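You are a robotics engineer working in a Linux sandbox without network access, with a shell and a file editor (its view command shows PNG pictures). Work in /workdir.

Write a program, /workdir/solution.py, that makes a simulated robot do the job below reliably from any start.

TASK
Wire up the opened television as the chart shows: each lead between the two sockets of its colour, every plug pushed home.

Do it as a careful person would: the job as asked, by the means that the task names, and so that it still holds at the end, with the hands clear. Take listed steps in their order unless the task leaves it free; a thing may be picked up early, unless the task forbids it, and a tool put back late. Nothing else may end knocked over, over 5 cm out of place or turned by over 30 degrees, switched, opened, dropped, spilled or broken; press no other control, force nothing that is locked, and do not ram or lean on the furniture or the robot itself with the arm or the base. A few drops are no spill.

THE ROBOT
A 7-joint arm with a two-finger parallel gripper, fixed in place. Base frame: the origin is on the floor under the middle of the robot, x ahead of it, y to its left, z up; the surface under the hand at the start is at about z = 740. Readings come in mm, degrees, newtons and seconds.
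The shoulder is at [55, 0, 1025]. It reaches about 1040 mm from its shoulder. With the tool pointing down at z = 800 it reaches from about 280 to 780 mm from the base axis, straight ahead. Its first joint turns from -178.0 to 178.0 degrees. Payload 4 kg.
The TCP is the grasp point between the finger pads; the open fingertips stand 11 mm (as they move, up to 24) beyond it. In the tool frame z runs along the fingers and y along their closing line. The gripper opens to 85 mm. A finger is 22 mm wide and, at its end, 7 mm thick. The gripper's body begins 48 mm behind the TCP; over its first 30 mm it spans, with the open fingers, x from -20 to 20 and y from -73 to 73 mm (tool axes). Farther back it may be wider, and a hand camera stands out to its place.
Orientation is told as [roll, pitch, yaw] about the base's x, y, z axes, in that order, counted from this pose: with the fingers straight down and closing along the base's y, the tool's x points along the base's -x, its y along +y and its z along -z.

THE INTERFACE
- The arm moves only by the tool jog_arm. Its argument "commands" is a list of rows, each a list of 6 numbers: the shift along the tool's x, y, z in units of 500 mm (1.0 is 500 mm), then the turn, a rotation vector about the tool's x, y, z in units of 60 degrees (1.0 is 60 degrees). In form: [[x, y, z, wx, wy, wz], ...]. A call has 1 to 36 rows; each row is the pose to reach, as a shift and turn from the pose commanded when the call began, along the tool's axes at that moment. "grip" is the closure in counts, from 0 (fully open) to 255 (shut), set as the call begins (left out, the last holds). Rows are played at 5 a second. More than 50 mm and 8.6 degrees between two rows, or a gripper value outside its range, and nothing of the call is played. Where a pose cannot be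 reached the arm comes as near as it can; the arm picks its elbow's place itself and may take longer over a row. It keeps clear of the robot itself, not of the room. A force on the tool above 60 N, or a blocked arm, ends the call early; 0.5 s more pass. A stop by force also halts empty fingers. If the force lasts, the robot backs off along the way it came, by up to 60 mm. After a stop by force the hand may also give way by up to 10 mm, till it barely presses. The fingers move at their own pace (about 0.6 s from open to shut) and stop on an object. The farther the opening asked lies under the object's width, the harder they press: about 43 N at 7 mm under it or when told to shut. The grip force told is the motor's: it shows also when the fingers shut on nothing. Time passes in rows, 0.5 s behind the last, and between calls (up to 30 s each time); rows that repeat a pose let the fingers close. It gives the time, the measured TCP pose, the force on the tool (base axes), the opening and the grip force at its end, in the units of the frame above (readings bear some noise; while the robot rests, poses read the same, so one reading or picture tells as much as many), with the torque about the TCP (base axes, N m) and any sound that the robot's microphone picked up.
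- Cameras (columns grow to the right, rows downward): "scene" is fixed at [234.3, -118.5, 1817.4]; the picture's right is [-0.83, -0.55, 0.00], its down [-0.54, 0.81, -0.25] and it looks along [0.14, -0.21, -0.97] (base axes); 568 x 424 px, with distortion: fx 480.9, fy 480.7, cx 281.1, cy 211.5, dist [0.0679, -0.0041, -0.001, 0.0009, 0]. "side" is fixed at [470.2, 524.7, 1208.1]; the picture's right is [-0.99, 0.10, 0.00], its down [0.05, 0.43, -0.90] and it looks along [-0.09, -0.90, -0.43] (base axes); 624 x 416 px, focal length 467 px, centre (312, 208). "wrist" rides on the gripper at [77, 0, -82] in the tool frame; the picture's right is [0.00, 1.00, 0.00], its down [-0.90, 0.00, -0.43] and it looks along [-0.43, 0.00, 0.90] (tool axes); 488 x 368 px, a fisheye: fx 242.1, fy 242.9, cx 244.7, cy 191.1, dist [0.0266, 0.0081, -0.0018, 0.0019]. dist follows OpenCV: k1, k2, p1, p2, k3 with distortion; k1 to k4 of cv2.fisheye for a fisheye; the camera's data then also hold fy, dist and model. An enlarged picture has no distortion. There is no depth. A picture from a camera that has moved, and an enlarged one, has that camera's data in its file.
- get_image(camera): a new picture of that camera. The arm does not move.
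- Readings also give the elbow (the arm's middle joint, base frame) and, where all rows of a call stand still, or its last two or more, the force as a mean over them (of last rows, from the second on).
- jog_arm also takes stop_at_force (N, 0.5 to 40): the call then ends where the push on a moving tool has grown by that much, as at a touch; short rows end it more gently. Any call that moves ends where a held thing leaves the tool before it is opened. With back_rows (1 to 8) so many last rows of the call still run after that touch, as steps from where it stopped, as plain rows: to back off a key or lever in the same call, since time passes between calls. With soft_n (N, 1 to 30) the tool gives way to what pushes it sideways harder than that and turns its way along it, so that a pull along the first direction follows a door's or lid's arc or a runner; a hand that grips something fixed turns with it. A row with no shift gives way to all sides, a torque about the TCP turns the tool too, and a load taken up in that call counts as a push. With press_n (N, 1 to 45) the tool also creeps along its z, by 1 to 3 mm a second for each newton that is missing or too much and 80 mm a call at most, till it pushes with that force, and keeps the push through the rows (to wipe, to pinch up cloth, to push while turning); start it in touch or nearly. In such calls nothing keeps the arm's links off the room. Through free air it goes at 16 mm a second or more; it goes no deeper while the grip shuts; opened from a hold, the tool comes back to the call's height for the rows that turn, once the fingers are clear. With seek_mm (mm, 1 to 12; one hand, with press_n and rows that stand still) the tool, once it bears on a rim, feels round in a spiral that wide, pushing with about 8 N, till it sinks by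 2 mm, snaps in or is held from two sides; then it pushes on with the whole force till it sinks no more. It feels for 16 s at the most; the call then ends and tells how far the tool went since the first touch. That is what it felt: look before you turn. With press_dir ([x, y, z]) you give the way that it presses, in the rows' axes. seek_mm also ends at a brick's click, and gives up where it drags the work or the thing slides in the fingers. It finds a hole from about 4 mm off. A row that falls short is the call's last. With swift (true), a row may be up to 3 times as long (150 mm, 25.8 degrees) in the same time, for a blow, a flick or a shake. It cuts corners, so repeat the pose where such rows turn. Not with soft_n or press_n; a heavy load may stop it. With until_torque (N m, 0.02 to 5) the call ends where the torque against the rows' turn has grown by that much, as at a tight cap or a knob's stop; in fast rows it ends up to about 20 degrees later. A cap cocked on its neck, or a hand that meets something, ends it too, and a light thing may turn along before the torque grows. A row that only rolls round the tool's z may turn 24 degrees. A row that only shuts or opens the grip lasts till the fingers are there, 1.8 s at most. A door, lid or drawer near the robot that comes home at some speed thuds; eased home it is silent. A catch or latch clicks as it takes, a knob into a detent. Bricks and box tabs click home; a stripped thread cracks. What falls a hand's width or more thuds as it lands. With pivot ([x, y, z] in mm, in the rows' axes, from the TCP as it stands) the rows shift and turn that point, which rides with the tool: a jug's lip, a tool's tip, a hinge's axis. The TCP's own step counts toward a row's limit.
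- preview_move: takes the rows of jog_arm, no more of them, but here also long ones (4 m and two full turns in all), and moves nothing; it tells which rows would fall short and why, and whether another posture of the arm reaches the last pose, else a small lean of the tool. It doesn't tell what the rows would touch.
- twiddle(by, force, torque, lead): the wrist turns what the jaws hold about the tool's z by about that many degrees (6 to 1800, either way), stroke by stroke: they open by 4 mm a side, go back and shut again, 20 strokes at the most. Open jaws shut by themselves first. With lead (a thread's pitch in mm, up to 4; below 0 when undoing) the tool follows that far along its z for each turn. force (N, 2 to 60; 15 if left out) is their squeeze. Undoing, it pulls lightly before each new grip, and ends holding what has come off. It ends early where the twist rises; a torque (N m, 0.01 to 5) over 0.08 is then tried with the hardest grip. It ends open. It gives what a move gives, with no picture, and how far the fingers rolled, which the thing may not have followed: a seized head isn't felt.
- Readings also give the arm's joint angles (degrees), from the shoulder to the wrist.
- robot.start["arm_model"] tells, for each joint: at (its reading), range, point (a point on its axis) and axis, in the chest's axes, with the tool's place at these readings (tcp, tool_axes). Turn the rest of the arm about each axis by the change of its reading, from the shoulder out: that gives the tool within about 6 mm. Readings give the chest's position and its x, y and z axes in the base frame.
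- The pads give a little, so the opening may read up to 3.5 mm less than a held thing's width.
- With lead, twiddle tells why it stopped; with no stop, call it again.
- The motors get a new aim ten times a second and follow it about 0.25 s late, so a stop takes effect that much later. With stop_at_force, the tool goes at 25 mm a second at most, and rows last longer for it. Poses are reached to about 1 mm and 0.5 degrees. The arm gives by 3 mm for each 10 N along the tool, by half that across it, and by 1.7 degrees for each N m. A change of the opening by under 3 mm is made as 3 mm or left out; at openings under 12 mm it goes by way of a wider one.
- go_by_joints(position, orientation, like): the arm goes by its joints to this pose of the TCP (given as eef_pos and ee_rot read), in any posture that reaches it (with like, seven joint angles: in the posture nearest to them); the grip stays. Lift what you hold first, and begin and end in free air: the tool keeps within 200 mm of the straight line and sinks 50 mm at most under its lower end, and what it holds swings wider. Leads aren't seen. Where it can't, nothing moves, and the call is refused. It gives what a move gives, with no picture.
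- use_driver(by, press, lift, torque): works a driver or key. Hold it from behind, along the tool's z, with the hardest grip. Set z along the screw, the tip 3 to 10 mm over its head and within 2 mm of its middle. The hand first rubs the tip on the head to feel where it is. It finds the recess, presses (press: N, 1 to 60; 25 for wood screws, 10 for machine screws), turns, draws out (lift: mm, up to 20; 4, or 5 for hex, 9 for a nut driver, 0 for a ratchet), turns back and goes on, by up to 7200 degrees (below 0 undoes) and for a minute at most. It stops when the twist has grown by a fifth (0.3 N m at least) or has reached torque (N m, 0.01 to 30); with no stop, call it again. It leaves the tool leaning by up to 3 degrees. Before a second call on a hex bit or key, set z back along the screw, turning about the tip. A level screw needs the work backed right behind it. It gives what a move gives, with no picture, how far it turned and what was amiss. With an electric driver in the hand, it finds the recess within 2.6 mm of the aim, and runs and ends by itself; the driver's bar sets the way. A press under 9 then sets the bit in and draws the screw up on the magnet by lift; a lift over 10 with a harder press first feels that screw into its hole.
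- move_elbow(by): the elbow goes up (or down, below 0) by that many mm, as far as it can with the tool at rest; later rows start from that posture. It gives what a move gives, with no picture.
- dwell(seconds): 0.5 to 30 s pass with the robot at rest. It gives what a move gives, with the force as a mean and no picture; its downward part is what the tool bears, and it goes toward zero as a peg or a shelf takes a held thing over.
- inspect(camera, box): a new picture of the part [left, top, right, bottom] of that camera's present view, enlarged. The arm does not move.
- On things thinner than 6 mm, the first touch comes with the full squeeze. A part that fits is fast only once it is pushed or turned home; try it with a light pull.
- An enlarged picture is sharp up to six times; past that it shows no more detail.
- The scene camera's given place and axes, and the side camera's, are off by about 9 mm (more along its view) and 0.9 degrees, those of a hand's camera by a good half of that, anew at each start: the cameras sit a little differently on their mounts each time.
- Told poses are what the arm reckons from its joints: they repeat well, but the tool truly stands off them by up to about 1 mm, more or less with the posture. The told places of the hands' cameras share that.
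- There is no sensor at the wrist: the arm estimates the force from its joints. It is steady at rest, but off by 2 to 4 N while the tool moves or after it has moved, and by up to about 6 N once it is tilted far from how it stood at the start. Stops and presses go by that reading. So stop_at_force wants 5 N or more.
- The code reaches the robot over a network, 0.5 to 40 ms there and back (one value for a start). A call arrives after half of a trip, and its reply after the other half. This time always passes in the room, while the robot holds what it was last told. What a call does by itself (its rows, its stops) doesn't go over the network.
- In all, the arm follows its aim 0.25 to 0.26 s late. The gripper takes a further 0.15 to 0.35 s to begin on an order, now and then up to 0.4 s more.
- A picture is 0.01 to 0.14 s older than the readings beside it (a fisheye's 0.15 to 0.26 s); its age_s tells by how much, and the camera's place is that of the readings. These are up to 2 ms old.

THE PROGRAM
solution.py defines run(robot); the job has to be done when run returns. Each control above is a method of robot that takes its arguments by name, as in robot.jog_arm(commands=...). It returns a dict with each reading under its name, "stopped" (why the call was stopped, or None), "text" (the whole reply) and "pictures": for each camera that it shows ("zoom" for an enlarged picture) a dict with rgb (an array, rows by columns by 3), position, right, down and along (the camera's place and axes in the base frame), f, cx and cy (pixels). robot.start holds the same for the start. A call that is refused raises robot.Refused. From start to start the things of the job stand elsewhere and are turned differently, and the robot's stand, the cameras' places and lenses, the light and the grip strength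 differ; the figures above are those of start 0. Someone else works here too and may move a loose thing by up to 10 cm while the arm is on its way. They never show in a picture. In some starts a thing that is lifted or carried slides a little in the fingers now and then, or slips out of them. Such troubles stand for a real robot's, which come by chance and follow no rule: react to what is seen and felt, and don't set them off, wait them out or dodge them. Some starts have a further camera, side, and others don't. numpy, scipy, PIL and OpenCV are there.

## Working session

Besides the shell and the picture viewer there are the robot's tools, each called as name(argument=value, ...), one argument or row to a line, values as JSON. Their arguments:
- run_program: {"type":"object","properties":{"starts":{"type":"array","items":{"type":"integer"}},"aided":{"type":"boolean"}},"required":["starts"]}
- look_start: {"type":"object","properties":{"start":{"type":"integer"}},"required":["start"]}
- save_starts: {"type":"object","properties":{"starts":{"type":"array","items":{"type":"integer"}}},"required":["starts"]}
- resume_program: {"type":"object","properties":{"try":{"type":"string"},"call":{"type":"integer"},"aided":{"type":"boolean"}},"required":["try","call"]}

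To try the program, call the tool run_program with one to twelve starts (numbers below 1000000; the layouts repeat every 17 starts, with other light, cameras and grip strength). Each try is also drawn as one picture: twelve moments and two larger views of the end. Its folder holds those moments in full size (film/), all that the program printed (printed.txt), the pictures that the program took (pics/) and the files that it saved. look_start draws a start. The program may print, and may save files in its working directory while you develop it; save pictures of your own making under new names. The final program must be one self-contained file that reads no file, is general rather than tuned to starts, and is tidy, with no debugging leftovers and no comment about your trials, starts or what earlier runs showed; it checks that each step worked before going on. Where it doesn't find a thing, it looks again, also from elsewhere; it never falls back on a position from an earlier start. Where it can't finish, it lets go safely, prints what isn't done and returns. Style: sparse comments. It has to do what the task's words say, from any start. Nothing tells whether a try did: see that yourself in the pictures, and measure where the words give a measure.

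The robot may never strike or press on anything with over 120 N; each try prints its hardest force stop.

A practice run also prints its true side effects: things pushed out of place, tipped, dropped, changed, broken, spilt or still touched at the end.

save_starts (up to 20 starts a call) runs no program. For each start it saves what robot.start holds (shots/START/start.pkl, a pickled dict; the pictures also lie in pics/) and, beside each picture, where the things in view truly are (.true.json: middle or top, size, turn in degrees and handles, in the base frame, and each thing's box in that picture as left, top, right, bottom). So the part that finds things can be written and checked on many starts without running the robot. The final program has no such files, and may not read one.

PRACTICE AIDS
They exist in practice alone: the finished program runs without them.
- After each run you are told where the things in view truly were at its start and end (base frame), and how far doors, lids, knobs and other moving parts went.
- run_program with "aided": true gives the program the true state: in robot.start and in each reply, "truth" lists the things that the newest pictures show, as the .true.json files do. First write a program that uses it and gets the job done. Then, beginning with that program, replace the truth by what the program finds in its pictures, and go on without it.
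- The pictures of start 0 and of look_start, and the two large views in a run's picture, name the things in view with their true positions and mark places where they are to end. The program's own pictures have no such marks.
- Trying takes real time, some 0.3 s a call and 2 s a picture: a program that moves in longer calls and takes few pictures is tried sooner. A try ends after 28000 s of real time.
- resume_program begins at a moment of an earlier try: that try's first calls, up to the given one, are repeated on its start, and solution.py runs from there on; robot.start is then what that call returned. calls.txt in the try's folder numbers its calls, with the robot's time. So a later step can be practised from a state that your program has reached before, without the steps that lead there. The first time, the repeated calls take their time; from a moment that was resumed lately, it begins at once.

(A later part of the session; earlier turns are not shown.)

```bash
cd /workdir; cat src/a_model.py src/b_tv.py src/d_leads.py
```

```text
"""Wires up the opened television: each lead between the two sockets of its colour."""
import collections
import contextlib
import itertools

import cv2
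import numpy as np
from scipy.optimize import least_squares, linear_sum_assignment
from scipy.spatial.transform import Rotation

# Television frame: x towards the chart, y to the left, z up from the boards' faces (mm).
# The colours of the left and the right row of sockets, from the far end on, are read from a picture.
ROWS = {1: [], -1: []}
PITCH, FACE = 38.0, 95.0
SOCKET_DEPTH, SOCKET_TOP, SOCKET_WALL, MOUTH_Z = 14.0, 16.5, 3.5, 7.4
TABLE, RIM, FAR_LIMIT = -36.5, 140.0, 109.0
BOARDS = (('blue', -130, 92, -205, -95), ('amber', -18, 92, 95, 205), ('amber', 96, 130, -205, -95),
          ('green', 96, 130, 95, 205), ('green', -57, -21, 95, 205), ('grey', -130, 130, -90, 90))
# The mat, the casing, its clamps and the tall parts: x from, x to, y from, y to, top.
PARTS = ((-154, 154, -229, 229, -29), (-140, 140, -215, 215, -6), (-140, 140, 90, 215, 1), (-140, 140, -215, -90, 1),
         (-164, -138, -164, -128, 2), (-164, -138, 128, 164, 2), (138, 164, -164, -128, 2), (138, 164, 128, 164, 2),
         (64, 76, -140, -128, 19), (17, 53, -184, -148, 14), (-46, -14, -198, -186, 19),
         (-100, -76, -197, -166, 10), (34, 64, 145, 181, 21), (74, 86, 169, 199, 19),
         (8, 20, 133, 145, 19), (8, 20, 186, 198, 19), (-116, -62, 136, 201, 16))

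# Plug frame: x along the nose, z up, origin halfway between the back and the tip.
WIDTH = dict(red=20.0, blue=20.0, orange=16.0, yellow=16.0, purple=16.0, green=13.0, white=13.0)
BACK, SHOULDER, TIP, HALF_HEIGHT = -13.5, 6.5, 13.5, 6.5
NOSE_INSET, NOSE_HALF_HEIGHT, BEVEL, NOSE_BEVEL = 2.0, 3.0, 1.0, 0.75
RELIEF = (4.0, 2.9, 6.0)
MOUTH = (1.65, 3.1)
CORD, SPAN = 2.0, 221.0

# Hand frame: at the TCP, z up the fingers, x away from the camera; a held plug has the same axes.
FINGERTIP, FINGER_HALF_WIDTH, FINGER_THICKNESS = 24.0, 11.0, 7.0
CAMERA = np.array([-77.0, 0.0, 82.0])
DEPTH, STANDOFF, CARRY, TIPPING = 19.0, 15.0, 245.0, 60.0

# Hue, the deviations at which it counts fully and not at all, and the saturation it needs.
HUES = dict(red=(1, 9, 15, 0.48), orange=(22, 9, 13, 0.55), yellow=(50, 9, 14, 0.55), green=(128, 25, 40, 0.35),
            blue=(221, 14, 24, 0.42), purple=(278, 18, 30, 0.32), amber=(38, 8, 14, 0.38))

FLIP = np.diag([-1.0, 1.0, -1.0])
UP = np.array([0.0, 0.0, 1.0])


def turn(yaw, pitch=0.0, roll=0.0):
    return Rotation.from_euler('xyz', [roll, pitch, yaw], degrees=True).as_matrix()


def wrap(angle):
    return (angle + 180.0) % 360.0 - 180.0


def unit(v):
    return v / (np.linalg.norm(v, axis=-1, keepdims=True) + 1e-12)


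def ramp(x, zero, one):
    return np.clip((x - zero) / (one - zero), 0, 1)


class Pose:
    def __init__(self, p, R=None):
        self.p = np.array(p, float)
        self.R = np.eye(3) if R is None else np.array(R, float)

    def __mul__(self, other):
        return Pose(self.out(other.p), self.R @ other.R)

    def inverse(self):
        return Pose(-self.R.T @ self.p, self.R.T)

    def out(self, x):
        return np.asarray(x, float) @ self.R.T + self.p

    def into(self, x):
        return (np.asarray(x, float) - self.p) @ self.R

    def shift(self, x=0.0, y=0.0, z=0.0):
        return Pose(self.out([x, y, z]), self.R)

    def lift(self, z):
        return Pose(self.p + z * UP, self.R)

    def nudge(self, d):
        return self * Pose(d[:3], Rotation.from_rotvec(d[3:6], degrees=True).as_matrix())

    def swing(self):
        return Rotation.from_matrix(self.R).as_rotvec(degrees=True)

    def angles(self):
        """Yaw, pitch (nose down) and roll."""
        return Rotation.from_matrix(self.R).as_euler('xyz', degrees=True)[::-1]


class View:
    """A picture with its camera; `fix` corrects the camera's told place."""

    def __init__(self, picture, fix=np.zeros(6), hand=None, gap=85.0):
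        self.rgb = np.ascontiguousarray(picture['rgb'], np.uint8)
        u, _, v = np.linalg.svd(np.array([picture['right'], picture['down'], picture['along']], float).T)
        self.told = Pose(picture['position'], u @ v)
        self.cam = self.told.nudge(fix)
        self.f = np.array([picture['f'], picture.get('fy', picture['f'])], float)
        self.c = np.array([picture['cx'], picture['cy']], float)
        self.model, self.dist = picture.get('model'), picture.get('dist')
        self.hand, self.gap, self.cache = hand, gap, {}

    def project(self, X):
        x = self.cam.into(X)
        q = x[..., :2] / np.maximum(x[..., 2:], 1.0)
        if self.dist is not None:
            k, r2 = self.dist, np.minimum((q * q).sum(-1, keepdims=True), 1e4)
            if self.model == 'fisheye':
                t = np.arctan(np.sqrt(r2))
                q = q * t * np.polyval([k[3], k[2], k[1], k[0], 1], t * t) / np.sqrt(r2 + 1e-12)
            else:
                q = q * np.polyval([k[4], k[1], k[0], 1], np.minimum(r2, 1.0))
        return q * self.f + self.c

    def rays(self, uv):
        q = (np.asarray(uv, float) - self.c) / self.f
        return unit(np.concatenate([q, np.ones_like(q[..., :1])], -1) @ self.cam.R.T)

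    def ground(self, uv, z):
        d = self.rays(uv)
        return self.cam.p + d * (z - self.cam.p[2]) / d[..., 2:]

    def scale(self, X):
        return self.f[0] / max(self.cam.into(X)[2], 1.0)

    def inside(self, uv, margin=0):
        h, w = self.rgb.shape[:2]
        return (uv >= margin).all(-1) & (uv[..., 0] <= w - 1 - margin) & (uv[..., 1] <= h - 1 - margin)

    def hidden(self, X):
        """Which points the fingers may hide."""
        if self.hand is None:
            return np.zeros(X.shape[:-1], bool)
        eye, X = self.hand.into(self.cam.p), self.hand.into(X)
        tip, inner = np.interp(self.gap, (15, 35, 52, 85), (FINGERTIP, 23, 21, 12)), self.gap / 2 + 0.8
        eye = np.where(X[..., 1:2] < 0, eye * [1, -1, 1], eye)
        X = np.concatenate([X[..., :1], np.abs(X[..., 1:2]), X[..., 2:]], -1)
        return (blocked(eye, X, (-12, inner, -tip - 1), (12, inner + 9, 40 - tip))
                | blocked(eye, X, (-16, inner + 3, 17 - tip), (16, inner + 45, 90 - tip)))

    def tones(self):
        if 'tones' not in self.cache:
            self.cache['tones'] = np.log(cv2.GaussianBlur(self.rgb.astype(np.float32), (0, 0), 0.8) + 14)
        return self.cache['tones']

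    def share(self, colour):
        """How much each pixel looks like that colour, from 0 to 1."""
        if colour not in self.cache:
            self.cache[colour] = colour_share(self.rgb, colour)
        return self.cache[colour]

    def discount(self, bare, tv):
        """Takes the colour out of all that an earlier picture from here showed too, shaded or not."""
        ground = self.ground(np.stack(np.meshgrid(*map(np.arange, self.rgb.shape[1::-1])), -1), tv.p[2])
        before = sample(bare.tones(), bare.project(ground), cv2.BORDER_REPLICATE)
        boards = (np.abs(tv.into(ground)[..., :2]) < (135, 210)).all(-1).astype(np.uint8)
        with contextlib.suppress(cv2.error):
            _, warp = cv2.findTransformECC(self.tones().mean(-1), before.mean(-1), np.eye(2, 3, dtype=np.float32),
                                           cv2.MOTION_AFFINE, (cv2.TERM_CRITERIA_COUNT, 12, 0), boards, 5)
            before = cv2.warpAffine(before, warp, before.shape[1::-1], flags=cv2.INTER_LINEAR | cv2.WARP_INVERSE_MAP,
                                    borderMode=cv2.BORDER_REPLICATE)
        change = self.tones() - before
        change -= np.median(change, (0, 1))
        brighter, tinted = change.max(-1), np.ptp(change, axis=-1)
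        fresh = ramp(np.maximum(brighter, tinted + 0.5 * np.minimum(brighter, 0)), 0.06, 0.16)
        self.cache.update({colour: self.share(colour) * fresh for colour in WIDTH})


def sample(image, uv, border=cv2.BORDER_CONSTANT):
    return cv2.remap(image, uv.astype(np.float32), None, cv2.INTER_LINEAR, borderMode=border)


def grid(frame, half_x, half_y, step, z=0.0):
    xs, ys = np.arange(-half_x, half_x + 1e-6, step), np.arange(-half_y, half_y + 1e-6, step)
    return frame.out(np.stack(np.broadcast_arrays(xs[:, None], ys[None, :], z), -1))


def colour_share(rgb, colour):
    hue, sat, value = cv2.split(cv2.cvtColor(cv2.GaussianBlur(rgb.astype(np.float32), (0, 0), 0.7) / 255,
                                             cv2.COLOR_RGB2HSV))
    if colour == 'grey':
        return ramp(sat, 0.25, 0.15) * ramp(value, 0.2, 0.3)
    if colour == 'black':
        return ramp(value, 0.24, 0.14)
    if colour == 'white':
        level = min(np.median(np.r_[value[sat < 0.25], 0.4]), 0.42)
        return ramp(sat, 0.32, 0.2) * ramp(value / level, 1.2, 1.55)
    centre, full, none, least = HUES[colour]
    return ramp(np.abs(wrap(hue - centre)), none, full) * ramp(sat / least, 0.8, 1.2) * ramp(value, 0.07, 0.14)


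def match_television(view, frame, reach, step, yaws):
    """Slides and turns the boards' colour pattern over the view; gives the score and the pose."""
    uv = view.project(grid(frame, reach + 260, reach + 260, step))
    maps = {c: sample(view.share(c), uv) for c in ('blue', 'amber', 'green', 'grey')}
    best = (-1.0, frame)
    for yaw in yaws:
        cells = grid(Pose(np.zeros(3), turn(-yaw)), 260, 260, step)
        shapes = {c: np.zeros(cells.shape[:2], np.float32) for c in maps}
        for c, x0, x1, y0, y1 in BOARDS:
            shapes[c] += (ramp(np.minimum(cells[..., 0] - x0, x1 - cells[..., 0]), -step / 2, step / 2)
                          * ramp(np.minimum(cells[..., 1] - y0, y1 - cells[..., 1]), -step / 2, step / 2))
        score = np.prod([np.maximum(cv2.matchTemplate(maps[c], shapes[c] / shapes[c].sum(), cv2.TM_CCORR), 0) + 0.02
                         for c in maps], 0) ** 0.25
        i, j = np.unravel_index(score.argmax(), score.shape)
        if score[i, j] > best[0]:
            best = (score[i, j], frame * Pose([i * step - reach, j * step - reach, 0], turn(yaw)))
    return best


def calibrate(pictures, tv):
    """Finds the hand camera's mounting error and the boards' height from print seen in several pictures."""
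    sift, step, spots = cv2.SIFT_create(contrastThreshold=0.02), 0.5, []
    for picture in pictures:
        view = View(picture)
        uv = view.project(grid(tv, 150, 230, step)).astype(np.float32)
        flat = cv2.cvtColor(sample(view.rgb, uv), cv2.COLOR_RGB2GRAY)
        keys, codes = sift.detectAndCompute(flat, view.inside(uv, 6).astype(np.uint8))
        if len(keys) > 10:
            at = np.array([k.pt for k in keys], np.float32)
            spots.append((picture, at * step, sample(uv, at[None])[0], codes))
    pairs = []
    for i, a in enumerate(spots):
        for j, b in enumerate(spots[:i]):
            good = np.array([(m.queryIdx, m.trainIdx) for m, n in cv2.BFMatcher().knnMatch(a[3], b[3], k=2)
                             if m.distance < 0.75 * n.distance
                             and np.linalg.norm(a[1][m.queryIdx] - b[1][m.trainIdx]) < 40])
            if len(good) > 8:
                good = good[::1 + len(good) // 120]
                pairs.append((i, j, a[2][good[:, 0]], b[2][good[:, 1]]))
    if len(pairs) < 5:
        return None

    def misfit(x):
        views = [View(s[0], x[:6]) for s in spots]
        gaps = [(views[i].ground(a, x[6]) - views[j].ground(b, x[6]))[:, :2].ravel() for i, j, a, b in pairs]
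        return np.concatenate(gaps + [x[:3] / 20, x[3:6] / 2])

    x = np.r_[np.zeros(6), tv.p[2]]
    for loss, scale in (('soft_l1', 1.0), ('cauchy', 0.4)):
        fit = least_squares(misfit, x, loss=loss, f_scale=scale)
        x = fit.x
    return (x[:6], x[6]) if np.median(np.abs(fit.fun)) < 0.8 else None


def read_rows(view, tv):
    """Reads which socket has which colour; False if that is not clear."""
    for side in ROWS:
        tops = [view.project(grid(tv.shift((3 - k) * PITCH, side * (FACE + SOCKET_DEPTH / 2)), 6, 3, 1, SOCKET_TOP))
                for k in range(len(WIDTH))]
        shares = np.array([[sample(view.share(colour), top).mean() for colour in WIDTH] for top in tops])
        places, colours = linear_sum_assignment(-shares)
        if np.sort(shares[places, colours])[1] < 0.3:
            return False
        ROWS[side] = [list(WIDTH)[k] for k in colours]
    return True


def socket_pose(side, colour):
    """Pose of a plug that is home, in the television's frame."""
    return Pose([(3 - ROWS[side].index(colour)) * PITCH, side * (FACE - SHOULDER), MOUTH_Z], turn(90 * side))


SOCKETS = list(itertools.product(ROWS, WIDTH))


def corners(low, high):
    return np.array([[x, y, z] for x in (low[0], high[0]) for y in (low[1], high[1]) for z in (low[2], high[2])])


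def plug_solids(colour):
    """Corner points of the nose, the body, the black cone and the first bit of cord."""
    half, turns = WIDTH[colour] / 2, np.radians(np.arange(0, 360, 45))
    hoop = np.c_[0 * turns, np.cos(turns), np.sin(turns)]
    end = BACK - RELIEF[2]
    return (corners((SHOULDER, NOSE_INSET - half, -NOSE_HALF_HEIGHT), (TIP, half - NOSE_INSET, NOSE_HALF_HEIGHT)),
            corners((BACK, -half, -HALF_HEIGHT), (SHOULDER, half, HALF_HEIGHT)),
            np.vstack([hoop * RELIEF[0] + [BACK, 0, 0], hoop * RELIEF[1] + [end, 0, 0]]),
            np.vstack([hoop * CORD + [end, 0, 0], hoop * CORD + [end - 9, 0, 0]]))


def stencils(solids, R, size):
    """Filters for the colour and for the black of a plug that is turned by R and seen along z."""
    labels = np.zeros((2 * size + 1, 2 * size + 1), np.uint8)
    for k in (range(4) if R[2, 0] > 0 else (3, 2, 1, 0)):
        points = np.round(((solids[k] @ R.T)[:, 1::-1] + size) * 16).astype(np.int32)
        cv2.fillConvexPoly(labels, cv2.convexHull(points), k + 1, shift=4)
    rim = (cv2.dilate(((labels > 0) & (labels < 4)).astype(np.uint8), np.ones((7, 7), np.uint8)) > 0) & (labels == 0)
    nose, body, cone, cord = (labels == k for k in (1, 2, 3, 4))
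    solid = body + 2.0 * nose + 1.5 * cord
    colour = solid / solid.sum() - (rim + 2.0 * cone) / (rim + 2.0 * cone).sum()
    black = 0.3 * (cone / max(cone.sum(), 15) - body / body.sum())
    return colour.astype(np.float32), black.astype(np.float32)


def search_plug(views, colour, points, rotations, keep=1):
    """Tries a plug at all these points, turned in all these ways; gives the best (score, pose) pairs."""
    centre, size, solids = points.mean(0), 30, plug_solids(colour)
    reach = int(np.linalg.norm(points - centre, axis=1).max() * 1.2) + 2
    scores = np.zeros((len(rotations), len(points)), np.float32)
    for view in views:
        sight = unit(centre - view.cam.p)
        right = unit(np.cross(view.cam.R[:, 1], sight))
        facing = Pose(centre, np.c_[right, np.cross(sight, right), sight])
        uv = view.project(grid(facing, reach + size, reach + size, 1.0))
        patches = [sample(view.share(c), uv) for c in (colour, 'black')]
        q, distance = facing.into(points), np.linalg.norm(centre - view.cam.p)
        at = (q[:, 1::-1] * distance / (distance + q[:, 2:]) + reach)[None]
        for k, R in enumerate(rotations):
            found = sum(cv2.matchTemplate(patch, stencil, cv2.TM_CCORR)
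                        for patch, stencil in zip(patches, stencils(solids, facing.R.T @ R, size)))
            scores[k] += sample(found, at)[0] / len(views)
    best = []
    for k in np.argsort(-scores.max(1)):
        pose = Pose(points[scores[k].argmax()], rotations[k])
        if len(best) < keep and all(apart(pose, other) > 4 for _, other in best):
            best.append((float(scores[k].max()), pose))
    return best


def apart(a, b):
    """How far a plug's corners move between two poses."""
    box = corners((BACK, -8, -HALF_HEIGHT), (TIP, 8, HALF_HEIGHT))
    return np.linalg.norm(a.out(box) - b.out(box), axis=1).max()


def lattice(frame, half_x, half_y, heights, step=1.0):
    return np.vstack([grid(frame, half_x, half_y, step, z).reshape(-1, 3) for z in heights])


def ridge(view, colour, lines):
    """How clearly a cord of that colour runs along each of the lines."""
    across = unit(np.cross(np.gradient(lines, axis=1), UP))
    left, on, right = (sample(view.share(colour), view.project(lines + d * across)) for d in (-6, 0, 6))
    return (on - (left + right) / 2).mean(1)


def tail(view, colour, plug, length=36.0):
    """How clearly a cord leaves the plug, and points along it."""
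    s = np.arange(2.0, length, 2.0)
    lines = plug.out([np.c_[BACK - RELIEF[2] - s, slope * s + bend * s * s, 0 * s]
                      for slope in np.linspace(-0.4, 0.4, 13) for bend in np.linspace(-0.012, 0.012, 13)])
    scores = ridge(view, colour, lines)
    return scores.max(), lines[scores.argmax()]


def outwards(plug, anchor):
    """How well a plug points away from its lead's other end; it has to if that is far off."""
    way = (plug.p - anchor.p) * [1, 1, 0]
    return min(unit(way) @ plug.R[:, 0] - 0.3, 0) * ramp(np.linalg.norm(way), 100, 180)


def spot_plugs(view, colour, frame, half, allowed, anchors):
    """Plugs of a colour that lie about level at the frame's height, the clearest first; `anchors` are those home."""
    cells = grid(frame, *half, 1.5)
    allowed = np.all([allowed(cells)] + [np.linalg.norm(a.shift(-3).into(cells), axis=-1) > 17 for a in anchors], 0)
    disc = cv2.getStructuringElement(cv2.MORPH_ELLIPSE, (7, 7)).astype(np.float32)
    share = sample(view.share(colour), view.project(cells))
    fill = cv2.filter2D(share, -1, disc / disc.sum())
    fill = (fill > 0.75) * (cv2.GaussianBlur(share, (0, 0), 4) - cv2.GaussianBlur(share, (0, 0), 14)) * allowed
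    found = []
    for _ in range(10):
        i, j = np.unravel_index(fill.argmax(), fill.shape)
        if fill[i, j] < 0.2:
            break
        cv2.circle(fill, (int(j), int(i)), 10, 0, -1)
        points = lattice(Pose(cells[i, j]), 8, 8, [0])
        fits = [search_plug([view], colour, points, [turn(first + yaw) for yaw in range(0, 60, 7)])[0]
                for first in range(0, 360, 60)]
        fits = [(score + 0.5 * tail(view, colour, pose)[0] + 0.4 * sum(outwards(pose, a) for a in anchors), pose)
                for score, pose in fits if score > (0.3 if anchors else 0.35)]
        score, pose = max(fits, key=lambda fit: fit[0], default=(0, None))
        if score > (0.4 if anchors else 0.55) and all(np.linalg.norm(pose.p - other.p) > 12 for _, other in found):
            found.append((score, pose))
    return sorted(found, key=lambda f: -f[0])


def trace_cord(view, colour, a, b):
    """Points along the cord between two plugs, as a smooth curve that keeps to its colour."""
    ends = [plug.out([BACK - RELIEF[2] - 2, 0, 0]) for plug in (a, b)]
    t, z = np.linspace(0, 1, 90)[:, None], max(a.p[2], b.p[2]) - 4
    curve = ((1 - t) ** 2 * ((1 + 2 * t) * ends[0] - 120 * t * a.R[:, 0])
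             + t ** 2 * ((3 - 2 * t) * ends[1] - 120 * (1 - t) * b.R[:, 0]))
    curve[:, 2] = z + (curve[:, 2] - z) * np.abs(2 * t[:, 0] - 1) ** 4
    across, offsets = unit(np.cross(np.gradient(curve, axis=0), UP)), np.arange(-50, 50.1, 0.5)
    cells = curve[:, None] + offsets[None, :, None] * across[:, None]
    gain = cv2.GaussianBlur(sample(view.share(colour), view.project(cells)), (9, 1), 2.0)
    bend = 0.12 * (offsets[:, None] - offsets[None, :]) ** 2
    total, back = -0.05 * offsets ** 2, []
    for row in gain:
        options = total[None, :] - bend
        back.append(options.argmax(1))
        total = options.max(1) + row
    path = [(total - 0.05 * offsets ** 2).argmax()]
    for step in back[:0:-1]:
        path.append(step[path[-1]])
    return cells[np.arange(len(cells)), path[::-1]]
```

```bash
cd /workdir; cat src/c_fit.py src/e_arm.py src/f_setup.py
```

```text
def blocked(eye, X, low, high):
    """Which points a box hides from the eye."""
    with np.errstate(divide='ignore', invalid='ignore'):
        a, b = (np.asarray(low) - X) / (eye - X), (np.asarray(high) - X) / (eye - X)
    enter, leave = np.minimum(a, b).max(-1), np.maximum(a, b).min(-1)
    return (enter < leave) & (leave > 0) & (enter < 1)


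OUTLINE, CREASE, DARK = 0, 1, 2


def box_edges(eye, low, high, bevel, count):
    """Rows of (point, direction along the edge, direction across it, kind) on a bevelled box's visible edges."""
    low, high, rows = np.add(low, bevel), np.subtract(high, bevel), []
    axes = np.eye(3)
    for k in range(3):
        i, j = (k + 1) % 3, (k + 2) % 3
        for si in (-1, 1):
            for sj in (-1, 1):
                X = np.empty((count[k], 3))
                X[:, k] = low[k] + (high[k] - low[k]) * (np.arange(count[k]) + 0.5) / count[k]
                X[:, i], X[:, j] = (high if si > 0 else low)[i], (high if sj > 0 else low)[j]
                sight = unit(eye - X[count[k] // 2])
                facing = si * sight[i], sj * sight[j]
                if max(facing) <= 0 or 0 < min(facing) < 0.08:
                    continue
                brims = np.array([si * axes[i], sj * axes[j]])
                across = unit(sight[i] * axes[j] - sight[j] * axes[i])
                across = across * np.sign(across @ brims.sum(0))
                crease = min(facing) > 0
                rows.append(np.c_[X + bevel * (brims.mean(0) if crease else brims[(brims @ across).argmax()]),
                                  np.tile(np.r_[axes[k], across, CREASE if crease else OUTLINE], (count[k], 1))])
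    return np.vstack(rows)


def relief_edges(eye):
    """The black cone where the cord leaves a plug."""
    sight = unit(eye - [BACK, 0, 0])
    across, rows = unit(np.cross([1.0, 0, 0], sight)), []
    for side in (-1, 1):
        base, end = np.array([BACK, 0, 0]) + side * RELIEF[0] * across, \
            np.array([BACK - RELIEF[2], 0, 0]) + side * RELIEF[1] * across
        rows += [np.r_[base + t * (end - base), unit(end - base), side * across, DARK] for t in (0.3, 0.55, 0.8)]
    if sight[0] < -0.15:
        near = unit(sight * [0, 1, 1])
        for a in np.radians(np.linspace(-50, 50, 7)):
            radial = np.cos(a) * near + np.sin(a) * across
            rows.append(np.r_[[BACK, 0, 0] + RELIEF[0] * radial, np.cross([1.0, 0, 0], radial), radial, DARK])
    return np.array(rows)


def plug_edges(eye, colour, seated=False):
    half = WIDTH[colour] / 2
    body = np.array([[BACK, -half, -HALF_HEIGHT], [SHOULDER, half, HALF_HEIGHT]])
    nose = np.array([[SHOULDER, NOSE_INSET - half, -NOSE_HALF_HEIGHT], [TIP, half - NOSE_INSET, NOSE_HALF_HEIGHT]])
    cord = np.array([[BACK - 12, -RELIEF[0], -RELIEF[0]], [BACK - 0.1, RELIEF[0], RELIEF[0]]])
    E = box_edges(eye, *body, BEVEL, (14, 12, 8))
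    behind = E[:, :3] - 30 * unit(eye - E[:, :3])
    E = E[~blocked(eye, behind, *cord)]
    behind = E[:, :3] - 30 * unit(eye - E[:, :3])
    E[blocked(eye, behind, *nose), 9] = CREASE
    parts = [E[~blocked(eye, E[:, :3], *nose)], relief_edges(eye)]
    if not seated:
        E = box_edges(eye, *nose, NOSE_BEVEL, (5, 9, 4))
        E = E[E[:, 0] > SHOULDER + 0.5]
        parts.append(E[~blocked(eye, E[:, :3] - 30 * unit(eye - E[:, :3]), *(body + [[0.3], [-0.3]]))])
    return np.vstack([parts[0]] + [E[~blocked(eye, E[:, :3], *(body + [[0.3], [-0.3]]))] for E in parts[1:]])


def mouth_edges(colour):
    """The dark opening of a socket, in the frame of its plug."""
    half, rows = WIDTH[colour] / 2 - MOUTH[0], []
    for s in (-1, 1):
        rows += [[SHOULDER, y, s * MOUTH[1], 0, 1, 0, 0, 0, s, DARK] for y in np.linspace(-half, half, 10)[1:-1]]
        rows += [[SHOULDER, s * half, z, 0, 0, 1, 0, s, 0, DARK] for z in np.linspace(-MOUTH[1], MOUTH[1], 9)[1:-1]]
    return np.array(rows, float)


def moved(pose, E):
    return np.c_[pose.out(E[:, :3]), E[:, 3:6] @ pose.R.T, E[:, 6:9] @ pose.R.T, E[:, 9]]


def edge_normals(view, E):
    uv = view.project(E[:, :3])
    normal = unit(view.project(E[:, :3] + 0.1 * E[:, 3:6]) - uv)[:, ::-1] * [1, -1]
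    return normal * np.where(((view.project(E[:, :3] + 0.1 * E[:, 6:9]) - uv) * normal).sum(1) < 0, -1, 1)[:, None]


def edge_strength(view, uv, normal, kind, colour, width=1.0):
    """How much the picture looks like an edge of that kind; `uv` holds a row of places for each edge point."""
    tones, normal, kind = view.tones(), normal[:, None], kind[:, None]
    along = 1.2 * normal[..., ::-1] * [1, -1]
    slope = sum(s * sample(tones, uv + s * width * normal + t * along, cv2.BORDER_REPLICATE)
                for s in (-1, 1) for t in (-1, 1)) / 4
    darkness = ramp(sample(tones, uv - (width + 1) * normal).max(-1), 4.9, 4.2)
    strength = np.where(kind == DARK, np.maximum(slope.max(-1), 0) * 1.7 * darkness, np.linalg.norm(slope, axis=-1))
    if colour:
        within, beyond = (sample(view.share(colour), uv + s * (width + 1.5) * normal) for s in (-1, 1))
        strength *= np.where(kind == OUTLINE, (0.15 + 0.85 * within) * (1 - 0.4 * beyond),
                             np.where(kind == CREASE, 0.15 + 0.85 * np.minimum(within, beyond), 1))
    return strength


def edge_offsets(view, E, colour, reach):
    """Searches across each edge point; gives the normals, the offsets (px) and the edges' strengths."""
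    uv, normal = view.project(E[:, :3]), edge_normals(view, E)
    reach = max(2, int(round(reach * view.scale(E[0, :3]))))
    steps = np.arange(-reach - 1, reach + 2)
    strength = edge_strength(view, uv[:, None] + steps[None, :, None] * normal[:, None], normal, E[:, 9], colour)
    peak = (strength[:, 1:-1] >= strength[:, 2:]) & (strength[:, 1:-1] >= strength[:, :-2])
    k = (peak * np.sqrt(strength[:, 1:-1]) * np.exp(-0.6 * (steps[1:-1] / reach) ** 2)).argmax(1) + 1
    a, b, c = (strength[np.arange(len(k)), k + d] for d in (-1, 0, 1))
    offset = steps[k] + np.clip((a - c) / (2 * (a - 2 * b + c) - 1e-9), -0.5, 0.5)
    return normal, offset, b * peak.any(1) * view.inside(uv, 3)


def scan(views, pose, edges, colour, step, penalty=0.0, **spans):
    """Tries a model at all shifts and turns within these spans; gives the best pose and its score."""
    axes = [spans.get(name, (0, 0)) for name in ('x', 'y', 'z', 'roll', 'pitch', 'yaw')]
    moves = np.array(list(itertools.product(*[np.arange(a[0], a[1] + 1e-6, (*a, step)[2]) for a in axes])))
    turns, total, count = Rotation.from_rotvec(moves[:, 3:], degrees=True).as_matrix(), np.zeros(len(moves)), 0
    for view in views:
        E = edges(view, pose)
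        E = E[view.inside(view.project(pose.out(E[:, :3])), 3)]
        if len(E):
            uv = view.project(pose.out(np.einsum('kij,nj->nki', turns, E[:, :3]) + moves[:, :3]))
            width = max(1.0, 0.6 * step * view.scale(pose.out(E[0, :3])))
            strength = edge_strength(view, uv, edge_normals(view, moved(pose, E)), E[:, 9], colour, width)
            total, count = total + np.tanh(strength / 0.12).sum(0), count + len(E)
    scores = total / max(count, 15) - penalty * np.linalg.norm(moves * [1, 1, 1, 0.25, 0.25, 0.25], axis=1)
    return pose.nudge(moves[scores.argmax()]), scores.max()


def settle(views, pose, edges, colour, reaches, slack):
    """Moves a model until its edges lie on those in the views; gives the pose and the share that do."""
    prior, hold, agreement = pose, np.diag(1 / np.square(slack)), 0.0
    for reach in reaches:
        J, misses, weights, kinds = [], [], [], []
        for view in views:
            E = edges(view, pose)
            E = E[view.inside(view.project(pose.out(E[:, :3])), 3)]
            if not len(E):
                continue
            normal, offset, strength = edge_offsets(view, moved(pose, E), colour, reach)
            X = pose.out(E[:, :3])
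            uv, scale = view.project(X), view.scale(X[0])
            pull = np.stack([((view.project(X + 0.01 * axis) - uv) * normal).sum(1) for axis in pose.R.T], 1)
            pull /= 0.01 * scale
            J.append(np.c_[pull, np.radians(np.cross(E[:, :3], pull))])
            misses.append(offset / scale)
            weights.append(ramp(strength, 0.008, 0.06))
            kinds.append(np.where(E[:, 9] == CREASE, 0.4, 1.0))
        if not J:
            return pose, 0.0
        J, misses, weights, kinds = np.vstack(J), *map(np.concatenate, (misses, weights, kinds))
        drift = prior.inverse() * pose
        drift = np.r_[drift.p @ drift.R, drift.swing()]
        step = np.zeros(6)
        for width in (0.8, 0.5, 0.3, 0.3):
            w = 4 * kinds * weights / (1 + ((misses - J @ step) / max(width * reach, 0.2)) ** 2) ** 2
            step = np.linalg.solve(J.T * w @ J + hold, J.T * w @ misses - hold @ drift)
        pose = pose.nudge(step)
        agreement = (kinds * weights * np.exp(-((misses - J @ step) / 0.45) ** 2)).sum() / max(kinds.sum(), 20)
    return pose, agreement


def fit_mouths(views, tv):
    E = np.vstack([moved(socket_pose(*s), mouth_edges(s[1])) for s in SOCKETS])

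    def edges(view, pose):
        sight = unit(pose.into(view.cam.p) - E[:, :3])
        seen = E[sight[:, 1] * np.sign(E[:, 1]) < -0.3]
        return seen[~view.hidden(pose.out(seen[:, :3]))]

    found, _ = scan(views, tv, edges, None, 1.0, x=(-8, 8), y=(-8, 8), z=(-1, 2), yaw=(-1.6, 1.6, 0.4))
    found, agreement = settle(views, found, edges, None, (1.2, 1, 0.8, 0.6), (3, 3, 1, 0.02, 0.02, 1))
    return found.lift((tv.p[2] - found.p[2]) / 2), agreement


def fit_plug(views, pose, colour, reaches=(3, 2.5, 1.8, 1.2, 0.8, 0.6), slack=(8, 8, 8, 25, 25, 25), seated=False):
    def edges(view, at):
        E = plug_edges(at.into(view.cam.p), colour, seated)
        return E[~view.hidden(at.out(E[:, :3]))]

    return settle(views, pose, edges, colour, reaches, slack)


def socket_box(half):
    return (SHOULDER, -half, -MOUTH_Z), (SHOULDER + SOCKET_DEPTH, half, SOCKET_TOP - MOUTH_Z)


def socket_edges(eye, colour):
    """A socket's long upper edges and its mouth, in the frame of its plug."""
    E = box_edges(eye, *socket_box(WIDTH[colour] / 2 - 1), BEVEL, (1, 8, 1))
    E = E[(E[:, 2] > 0) & (E[:, 4] > 0.5)]
    return np.vstack([E] + [mouth_edges(colour)] * int(unit(eye - [SHOULDER, 0, 0])[0] < -0.3))


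def fit_socket(view, seat, colour, plug):
    """Measures a socket behind the plug that stands before it."""
    boxes = [np.array([s.min(0) - 0.5, s.max(0) + 0.5]) for s in plug_solids(colour)[:2]]

    def edges(_, at):
        E = socket_edges(at.into(view.cam.p), colour)
        X = at.out(E[:, :3])
        return E[~np.any([view.hidden(X)] + [blocked(plug.into(view.cam.p), plug.into(X), *box) for box in boxes], 0)]

    found, _ = scan([view], seat, edges, None, 0.25, 0.03, y=(-4, 4), z=(-3, 3))
    found, agreement = settle([view], found, edges, None, (0.6, 0.4, 0.4), (0.02, 1, 1, 0.02, 0.02, 0.02))
    return same_range(view, seat, found), agreement


def fit_held(view, hold, colour, seated=False):
    """Measures a plug between the fingers, where it can slide and turn on the pads and sit a little askew."""
    def edges(_, at):
        E = plug_edges(at.into(view.cam.p), colour, seated)
        return E[np.abs(E[:, 1]) < WIDTH[colour] / 2 - BEVEL - 0.2]

    def merit(fit):
        """The cone has to be black, and the nose must not be: that would be the socket's mouth."""
        cone, body, nose = (sample(view.tones(), view.project(grid(fit[0].shift(x), 1, 2, 1, z))).max(-1).mean()
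                            for x, z in ((BACK - 3, CORD), (0, HALF_HEIGHT), (TIP - 2, NOSE_HALF_HEIGHT)))
        doubt = ramp(body - nose, 0.6, 1.0) + ramp(body - cone, 0.4, 0.1)
        return fit[1] - 0.008 * apart(fit[0], expected) - 0.4 * doubt

    askew, expected, fits = 0.3 + 4 * max(view.gap - WIDTH[colour] - 0.2, 0), view.hand * hold, []
    for pitch in (0, -15, 15, -30, 30, -45, 45):
        plug = expected * Pose(np.zeros(3), turn(0, pitch))
        plug, _ = scan([view], plug, edges, colour, 0.3, 0.025, x=(-9, 9), pitch=(-12, 12, 1.5))
        plug, agreement = settle([view], plug, edges, colour, (0.9, 0.7, 0.6), (0.4, 0.5, 0.4, askew, 2, askew))
        fits.append((same_range(view, expected, plug), agreement))
        if seated or merit(fits[0]) > 0.68:
            break
    plug, agreement = max(fits, key=merit)
    return view.hand.inverse() * plug, agreement


def fit_joint(view, seat, colour):
    """How far a plug stands out of its socket, seen from above; None if there is no plug."""
    half = WIDTH[colour] / 2 + SOCKET_WALL

    def socket(_, at):
        E = box_edges(at.into(view.cam.p), *socket_box(half), BEVEL, (10, 14, 1))
        return E[(E[:, 2] > 2) & ((E[:, 0] > SHOULDER + BEVEL) | (np.abs(E[:, 1]) > half - SOCKET_WALL))]

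    def plug(_, at):
        E = plug_edges(at.into(view.cam.p), colour, True)
        return E[E[:, 0] < SHOULDER - 2]

    seat, _ = scan([view], seat, socket, colour, 0.3, 0.03, x=(-3, 3), y=(-3, 3))
    seat, _ = settle([view], seat, socket, colour, (0.8, 0.6), (1, 1, 0.1, 0.1, 0.1, 0.3))
    fits = []
    for yaw in (0, -6, 6):
        found = seat.shift(TIP - 3).nudge([0, 0, 0, 0, 0, yaw]).shift(3 - TIP)
        found, _ = scan([view], found, plug, colour, 0.3, x=(-9, 1.5), y=(-0.6, 0.6))
        fits.append(settle([view], found, plug, colour, (0.8, 0.6), (1, 0.5, 0.1, 0.3, 0.3, 1)))
    found, agreement = max(fits, key=lambda fit: fit[1] + 0.15 * (fit is fits[0]))
    skew = max(abs((seat.inverse() * found).angles()[0]) - 2.5, 0)
    filled = sample(view.share(colour), view.project(grid(found.shift(-4), 7, 4, 1, HALF_HEIGHT))).mean()
    return 0.15 * skew - seat.into(found.p)[0] if agreement > 0.4 and filled > 0.5 else None


def same_range(view, expected, found):
    """One picture tells little about distance, so that stays as expected."""
    sight = unit(found.p - view.cam.p)
    return Pose(found.p - sight * (sight @ (found.p - expected.p)), found.R)


class Mishap(Exception):
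    """A step did not work."""


class Arm:
    """Moves the hand without winding up the wrist, and takes pictures with it."""

    def __init__(self, robot):
        self.robot, self.fix = robot, np.zeros(6)
        self.read(robot.start)
        self.lens = robot.start['pictures']['wrist']
        self.mount = self.pose.inverse() * View(self.lens).told
        model = robot.start['arm_model']
        point = np.array(model['point']) + robot.start['chest position']
        self.shoulder = np.r_[point[0, :2], point[1, 2]]
        upper = np.linalg.norm(np.cross(point[3] - point[1], model['axis'][1]))
        lower = np.linalg.norm(np.cross(point[5] - point[3], model['axis'][3]))
        folded = np.radians(np.abs(model['range'][3]).max())
        self.span = np.hypot(upper + lower * np.cos(folded), lower * np.sin(folded)) + 3, upper + lower - 8
        self.wrist = np.linalg.norm(np.subtract(model['point'][5], model['tcp']))

    def read(self, reply):
        roll, pitch, yaw = reply['ee_rot']
        self.pose = Pose(reply['eef_pos'], turn(yaw, pitch, roll))
        self.gap, self.force = reply['finger_gap'], np.array(reply['force'], float)
        self.joints, self.stopped = np.array(reply['joint angles']), reply['stopped']
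        return reply

    def bearing(self, p):
        return np.degrees(np.arctan2(*(p - self.shoulder)[1::-1]))

    def twist(self, pose):
        """About what the last joint reads at this pose."""
        return wrap(pose.angles()[0] - self.bearing(pose.out([0, 0, self.wrist])) - 180)

    def excess(self, pose, margin=0.0):
        """How far the wrist would be beyond the arm's stretch; below 0, inside its fold."""
        distance = np.linalg.norm(pose.out([0, 0, self.wrist]) - self.shoulder)
        return distance - np.clip(distance, self.span[0] + margin, self.span[1] - margin)

    def leaned(self, pose):
        """The pose, with the hand leaning as far as its place requires."""
        axis = turn(self.bearing(pose.p)) @ [0, -0.5 * np.sign(self.excess(pose)), 0]
        for _ in range(80):
            if not self.excess(pose):
                break
            pose = Pose(pose.p, Rotation.from_rotvec(axis, degrees=True).as_matrix() @ pose.R)
        return pose

    def drawn_in(self, pose):
        """The pose, shifted into the arm's reach."""
        step = turn(self.bearing(pose.p)) @ [-4 * np.sign(self.excess(pose, 10)), 0, 0]
        for _ in range(120):
            if not self.excess(pose, 10):
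                break
            pose = Pose(pose.p + step, pose.R)
        return pose

    def path(self, a, b, speed):
        """Poses from a to b, one for each row; long ways go round the robot's column."""
        ends = []
        for pose in (a, b):
            out, (yaw, pitch, roll) = pose.p - self.shoulder, pose.angles()
            twist = wrap(yaw - self.bearing(pose.p) - 180)
            ends.append([self.bearing(pose.p), np.hypot(*out[:2]), pose.p[2], twist, pitch, roll])
        ends = np.array(ends)
        if np.linalg.norm((a.inverse() * b).swing()) < 20:
            ends[1, 3] = ends[0, 3] + wrap(ends[1, 3] - ends[0, 3])
        elif abs(ends[0, 3] - self.joints[6]) > 270 and a is self.pose:
            ends[0, 3] += 360 * np.sign(self.joints[6])
        change = ends[1] - ends[0]
        straight = np.linalg.norm(b.p - a.p) < 160
        length = np.linalg.norm(b.p - a.p) if straight else np.linalg.norm(
            [np.radians(change[0]) * ends[:, 1].max(), change[1], change[2]])
        swing = np.linalg.norm([change[0] + change[3], change[4], change[5]])
        count = max(1, int(np.ceil(max(length / speed, swing / min(7.5, 2 + speed / 5)))))
        poses = []
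        for t in np.arange(1, count + 1) / count:
            bearing, radius, z, twist, pitch, roll = ends[0] + t * change
            p = np.r_[self.shoulder[:2], z] + turn(bearing) @ [radius, 0, 0]
            poses.append(Pose(a.p + t * (b.p - a.p) if straight else p, turn(bearing + twist + 180, pitch, roll)))
        return poses

    def play(self, poses, **options):
        """Runs through the poses in as few calls as possible; True if nothing stopped the hand."""
        poses = list(poses)
        while poses:
            rows, last = [], self.pose
            while poses and len(rows) < 36:
                pose, gap = poses[0], last.inverse() * poses[0]
                excess = max(np.linalg.norm(gap.p) / 49, np.linalg.norm(gap.swing()) / 8.4)
                if excess > 1:
                    pose = last.nudge(np.r_[gap.p, gap.swing()] / np.ceil(excess))
                step = self.pose.inverse() * pose
                if np.linalg.norm(step.swing()) > 170:
                    break
                rows.append([float(v) for v in np.r_[FLIP @ step.p / 500, FLIP @ step.swing() / 60]])
                last = pose
                if excess <= 1:
                    poses.pop(0)
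            self.read(self.robot.jog_arm(commands=rows, **options))
            options.pop('grip', None)
            if self.stopped or not self.near(last, 8, 5):
                return False
        return True

    def near(self, pose, mm, degrees):
        gap = self.pose.inverse() * pose
        return np.linalg.norm(gap.p) < mm and np.linalg.norm(gap.swing()) < degrees

    def move(self, *goals, speed=45, rest=0, opening=None, **options):
        poses, last = [], self.pose
        for goal in goals:
            poses += [self.leaned(p) for p in self.path(last, goal, speed)]
            last = goal
        if opening is not None:
            options['grip'] = self.counts(opening)
        return self.play(poses + poses[-1:] * rest, **options)

    def travel(self, goal, height, speed=45, **options):
        """Up to at least that height, across and down."""
        goals = [goal]
        if np.linalg.norm((goal.p - self.pose.p)[:2]) > 120 or not self.near(Pose(self.pose.p, goal.R), 1, 25):
            goals = [p.lift(height - p.p[2]) for p in (self.pose, goal) if p.p[2] < height - 5] + goals
        if not self.move(*goals, speed=speed, **options):
            self.move(self.pose.lift(max(height - self.pose.p[2], 20)))
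            self.unwind(goal.lift(max(height - goal.p[2], 0)))
            if not self.move(goal, speed=speed, **options):
                raise Mishap('the hand cannot get to %s' % np.round(goal.p))

    def unwind(self, goal):
        """Goes to a pose in free air with the elbow up."""
        goal = self.leaned(goal)
        like = [self.bearing(goal.p), 25, 0, 95, 0, 60, float(np.clip(self.twist(goal), -170, 170))]
        try:
            self.read(self.robot.go_by_joints(position=goal.p.tolist(), orientation=goal.angles()[::-1].tolist(),
                                              like=[float(v) for v in like]))
        except self.robot.Refused:
            pass

    def raise_elbow(self):
        if abs(self.joints[2]) > 20:
            try:
                self.read(self.robot.move_elbow(by=250))
            except self.robot.Refused:
                pass

    def hold_still(self, rows, **options):
        return self.read(self.robot.jog_arm(commands=[[0.0] * 6] * rows, **options))

    @staticmethod
    def counts(opening):
        return int(np.clip(round(3 * (85.2 - opening)), 0, 255))

    def grip(self, opening):
        self.hold_still(1, grip=self.counts(opening))

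    def look(self, point, radius):
        """An enlarged picture of what lies within that radius of a point."""
        lens = View(self.lens)
        lens.cam = (self.pose * self.mount).nudge(self.fix)
        sight = np.asarray(point, float) - lens.cam.p
        rim = [point + s * radius * unit(axis - sight * (axis @ sight) / (sight @ sight))
               for axis in lens.cam.R.T[:2] for s in (-1, 1)]
        uv, size = lens.project(np.array(rim)), np.array(lens.rgb.shape[1::-1])
        low = np.clip(uv.min(0), 0, size - 30)
        high = np.clip(uv.max(0), low + 30, size)
        reply = self.robot.inspect(camera='wrist', box=[int(v) for v in np.r_[low, high]])
        self.picture = dict(reply['pictures']['zoom'], position=self.pose.out(self.mount.p))
        return View(self.picture, self.fix, self.pose, self.gap)


def vantage(point, yaw, distance, slant, pitch=0.0, aside=0.0):
    """A pose of the hand whose camera sees the point from that distance, `slant` degrees off the vertical."""
    R = turn(yaw, pitch)
    sight = turn(yaw, 90 - slant) @ [1, 0, 0]
    return Pose(point - distance * sight - R @ (CAMERA - [0, aside, 0]), R)


def find_television(arm):
    """Finds the television, and on it the hand camera's mounting error."""
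    score, tv = match_television(View(arm.robot.start['pictures']['scene']), Pose([300, 0, 777]), 800, 10,
                                 np.arange(-180, 180, 6))
    arm.move(arm.pose.lift(max(1, 1080 - arm.pose.p[2])))
    places = [tv] + [Pose(turn(bearing) @ [480, 0, 0] + 777 * UP, turn(bearing)) for bearing in (0, -45, -90, 45, 90)]
    for place in places:
        arm.unwind(arm.drawn_in(Pose(place.out([-20, 0, 290]), place.R @ turn(180))))
        arm.hold_still(1)
        score, tv = match_television(arm.look(place.p, 300), place, 250, 8, np.arange(-180, 180, 5))
        if score > 0.45:
            break
    else:
        raise Mishap('the television was not found')
    for _ in range(3):
        yaw, pictures = tv.angles()[0], []
        for y, bearing, distance, slant, pitch, radius in (
                (0, 180, 370, 10, 0, 230), (150, 180, 270, 20, 0, 120), (-150, 180, 270, 20, 0, 120),
                (-130, 270, 270, 20, 20, 140), (-115, 270, 240, 50, -18, 135), (-150, 180, 270, 5, 15, 120),
                (130, 90, 270, 20, 20, 140), (115, 90, 240, 50, -18, 135)):
            point = tv.out([0, y, 0])
            arm.travel(arm.drawn_in(vantage(point, yaw + bearing, distance, slant, pitch)), tv.p[2] + 120, rest=2)
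            arm.look(point, radius)
            pictures.append(arm.picture)
        found = calibrate(pictures, tv)
        if found is None:
            continue
        arm.fix, tv.p[2] = found
        views = [View(picture, arm.fix) for picture in pictures]
        tv = match_television(views[0], tv, 30, 3, np.arange(-6, 6.1, 1))[1]
        if read_rows(views[0], tv):
            tv, agreement = fit_mouths(views, tv)
            if agreement > 0.3:
                return tv
    raise Mishap('the sockets were not found')
```

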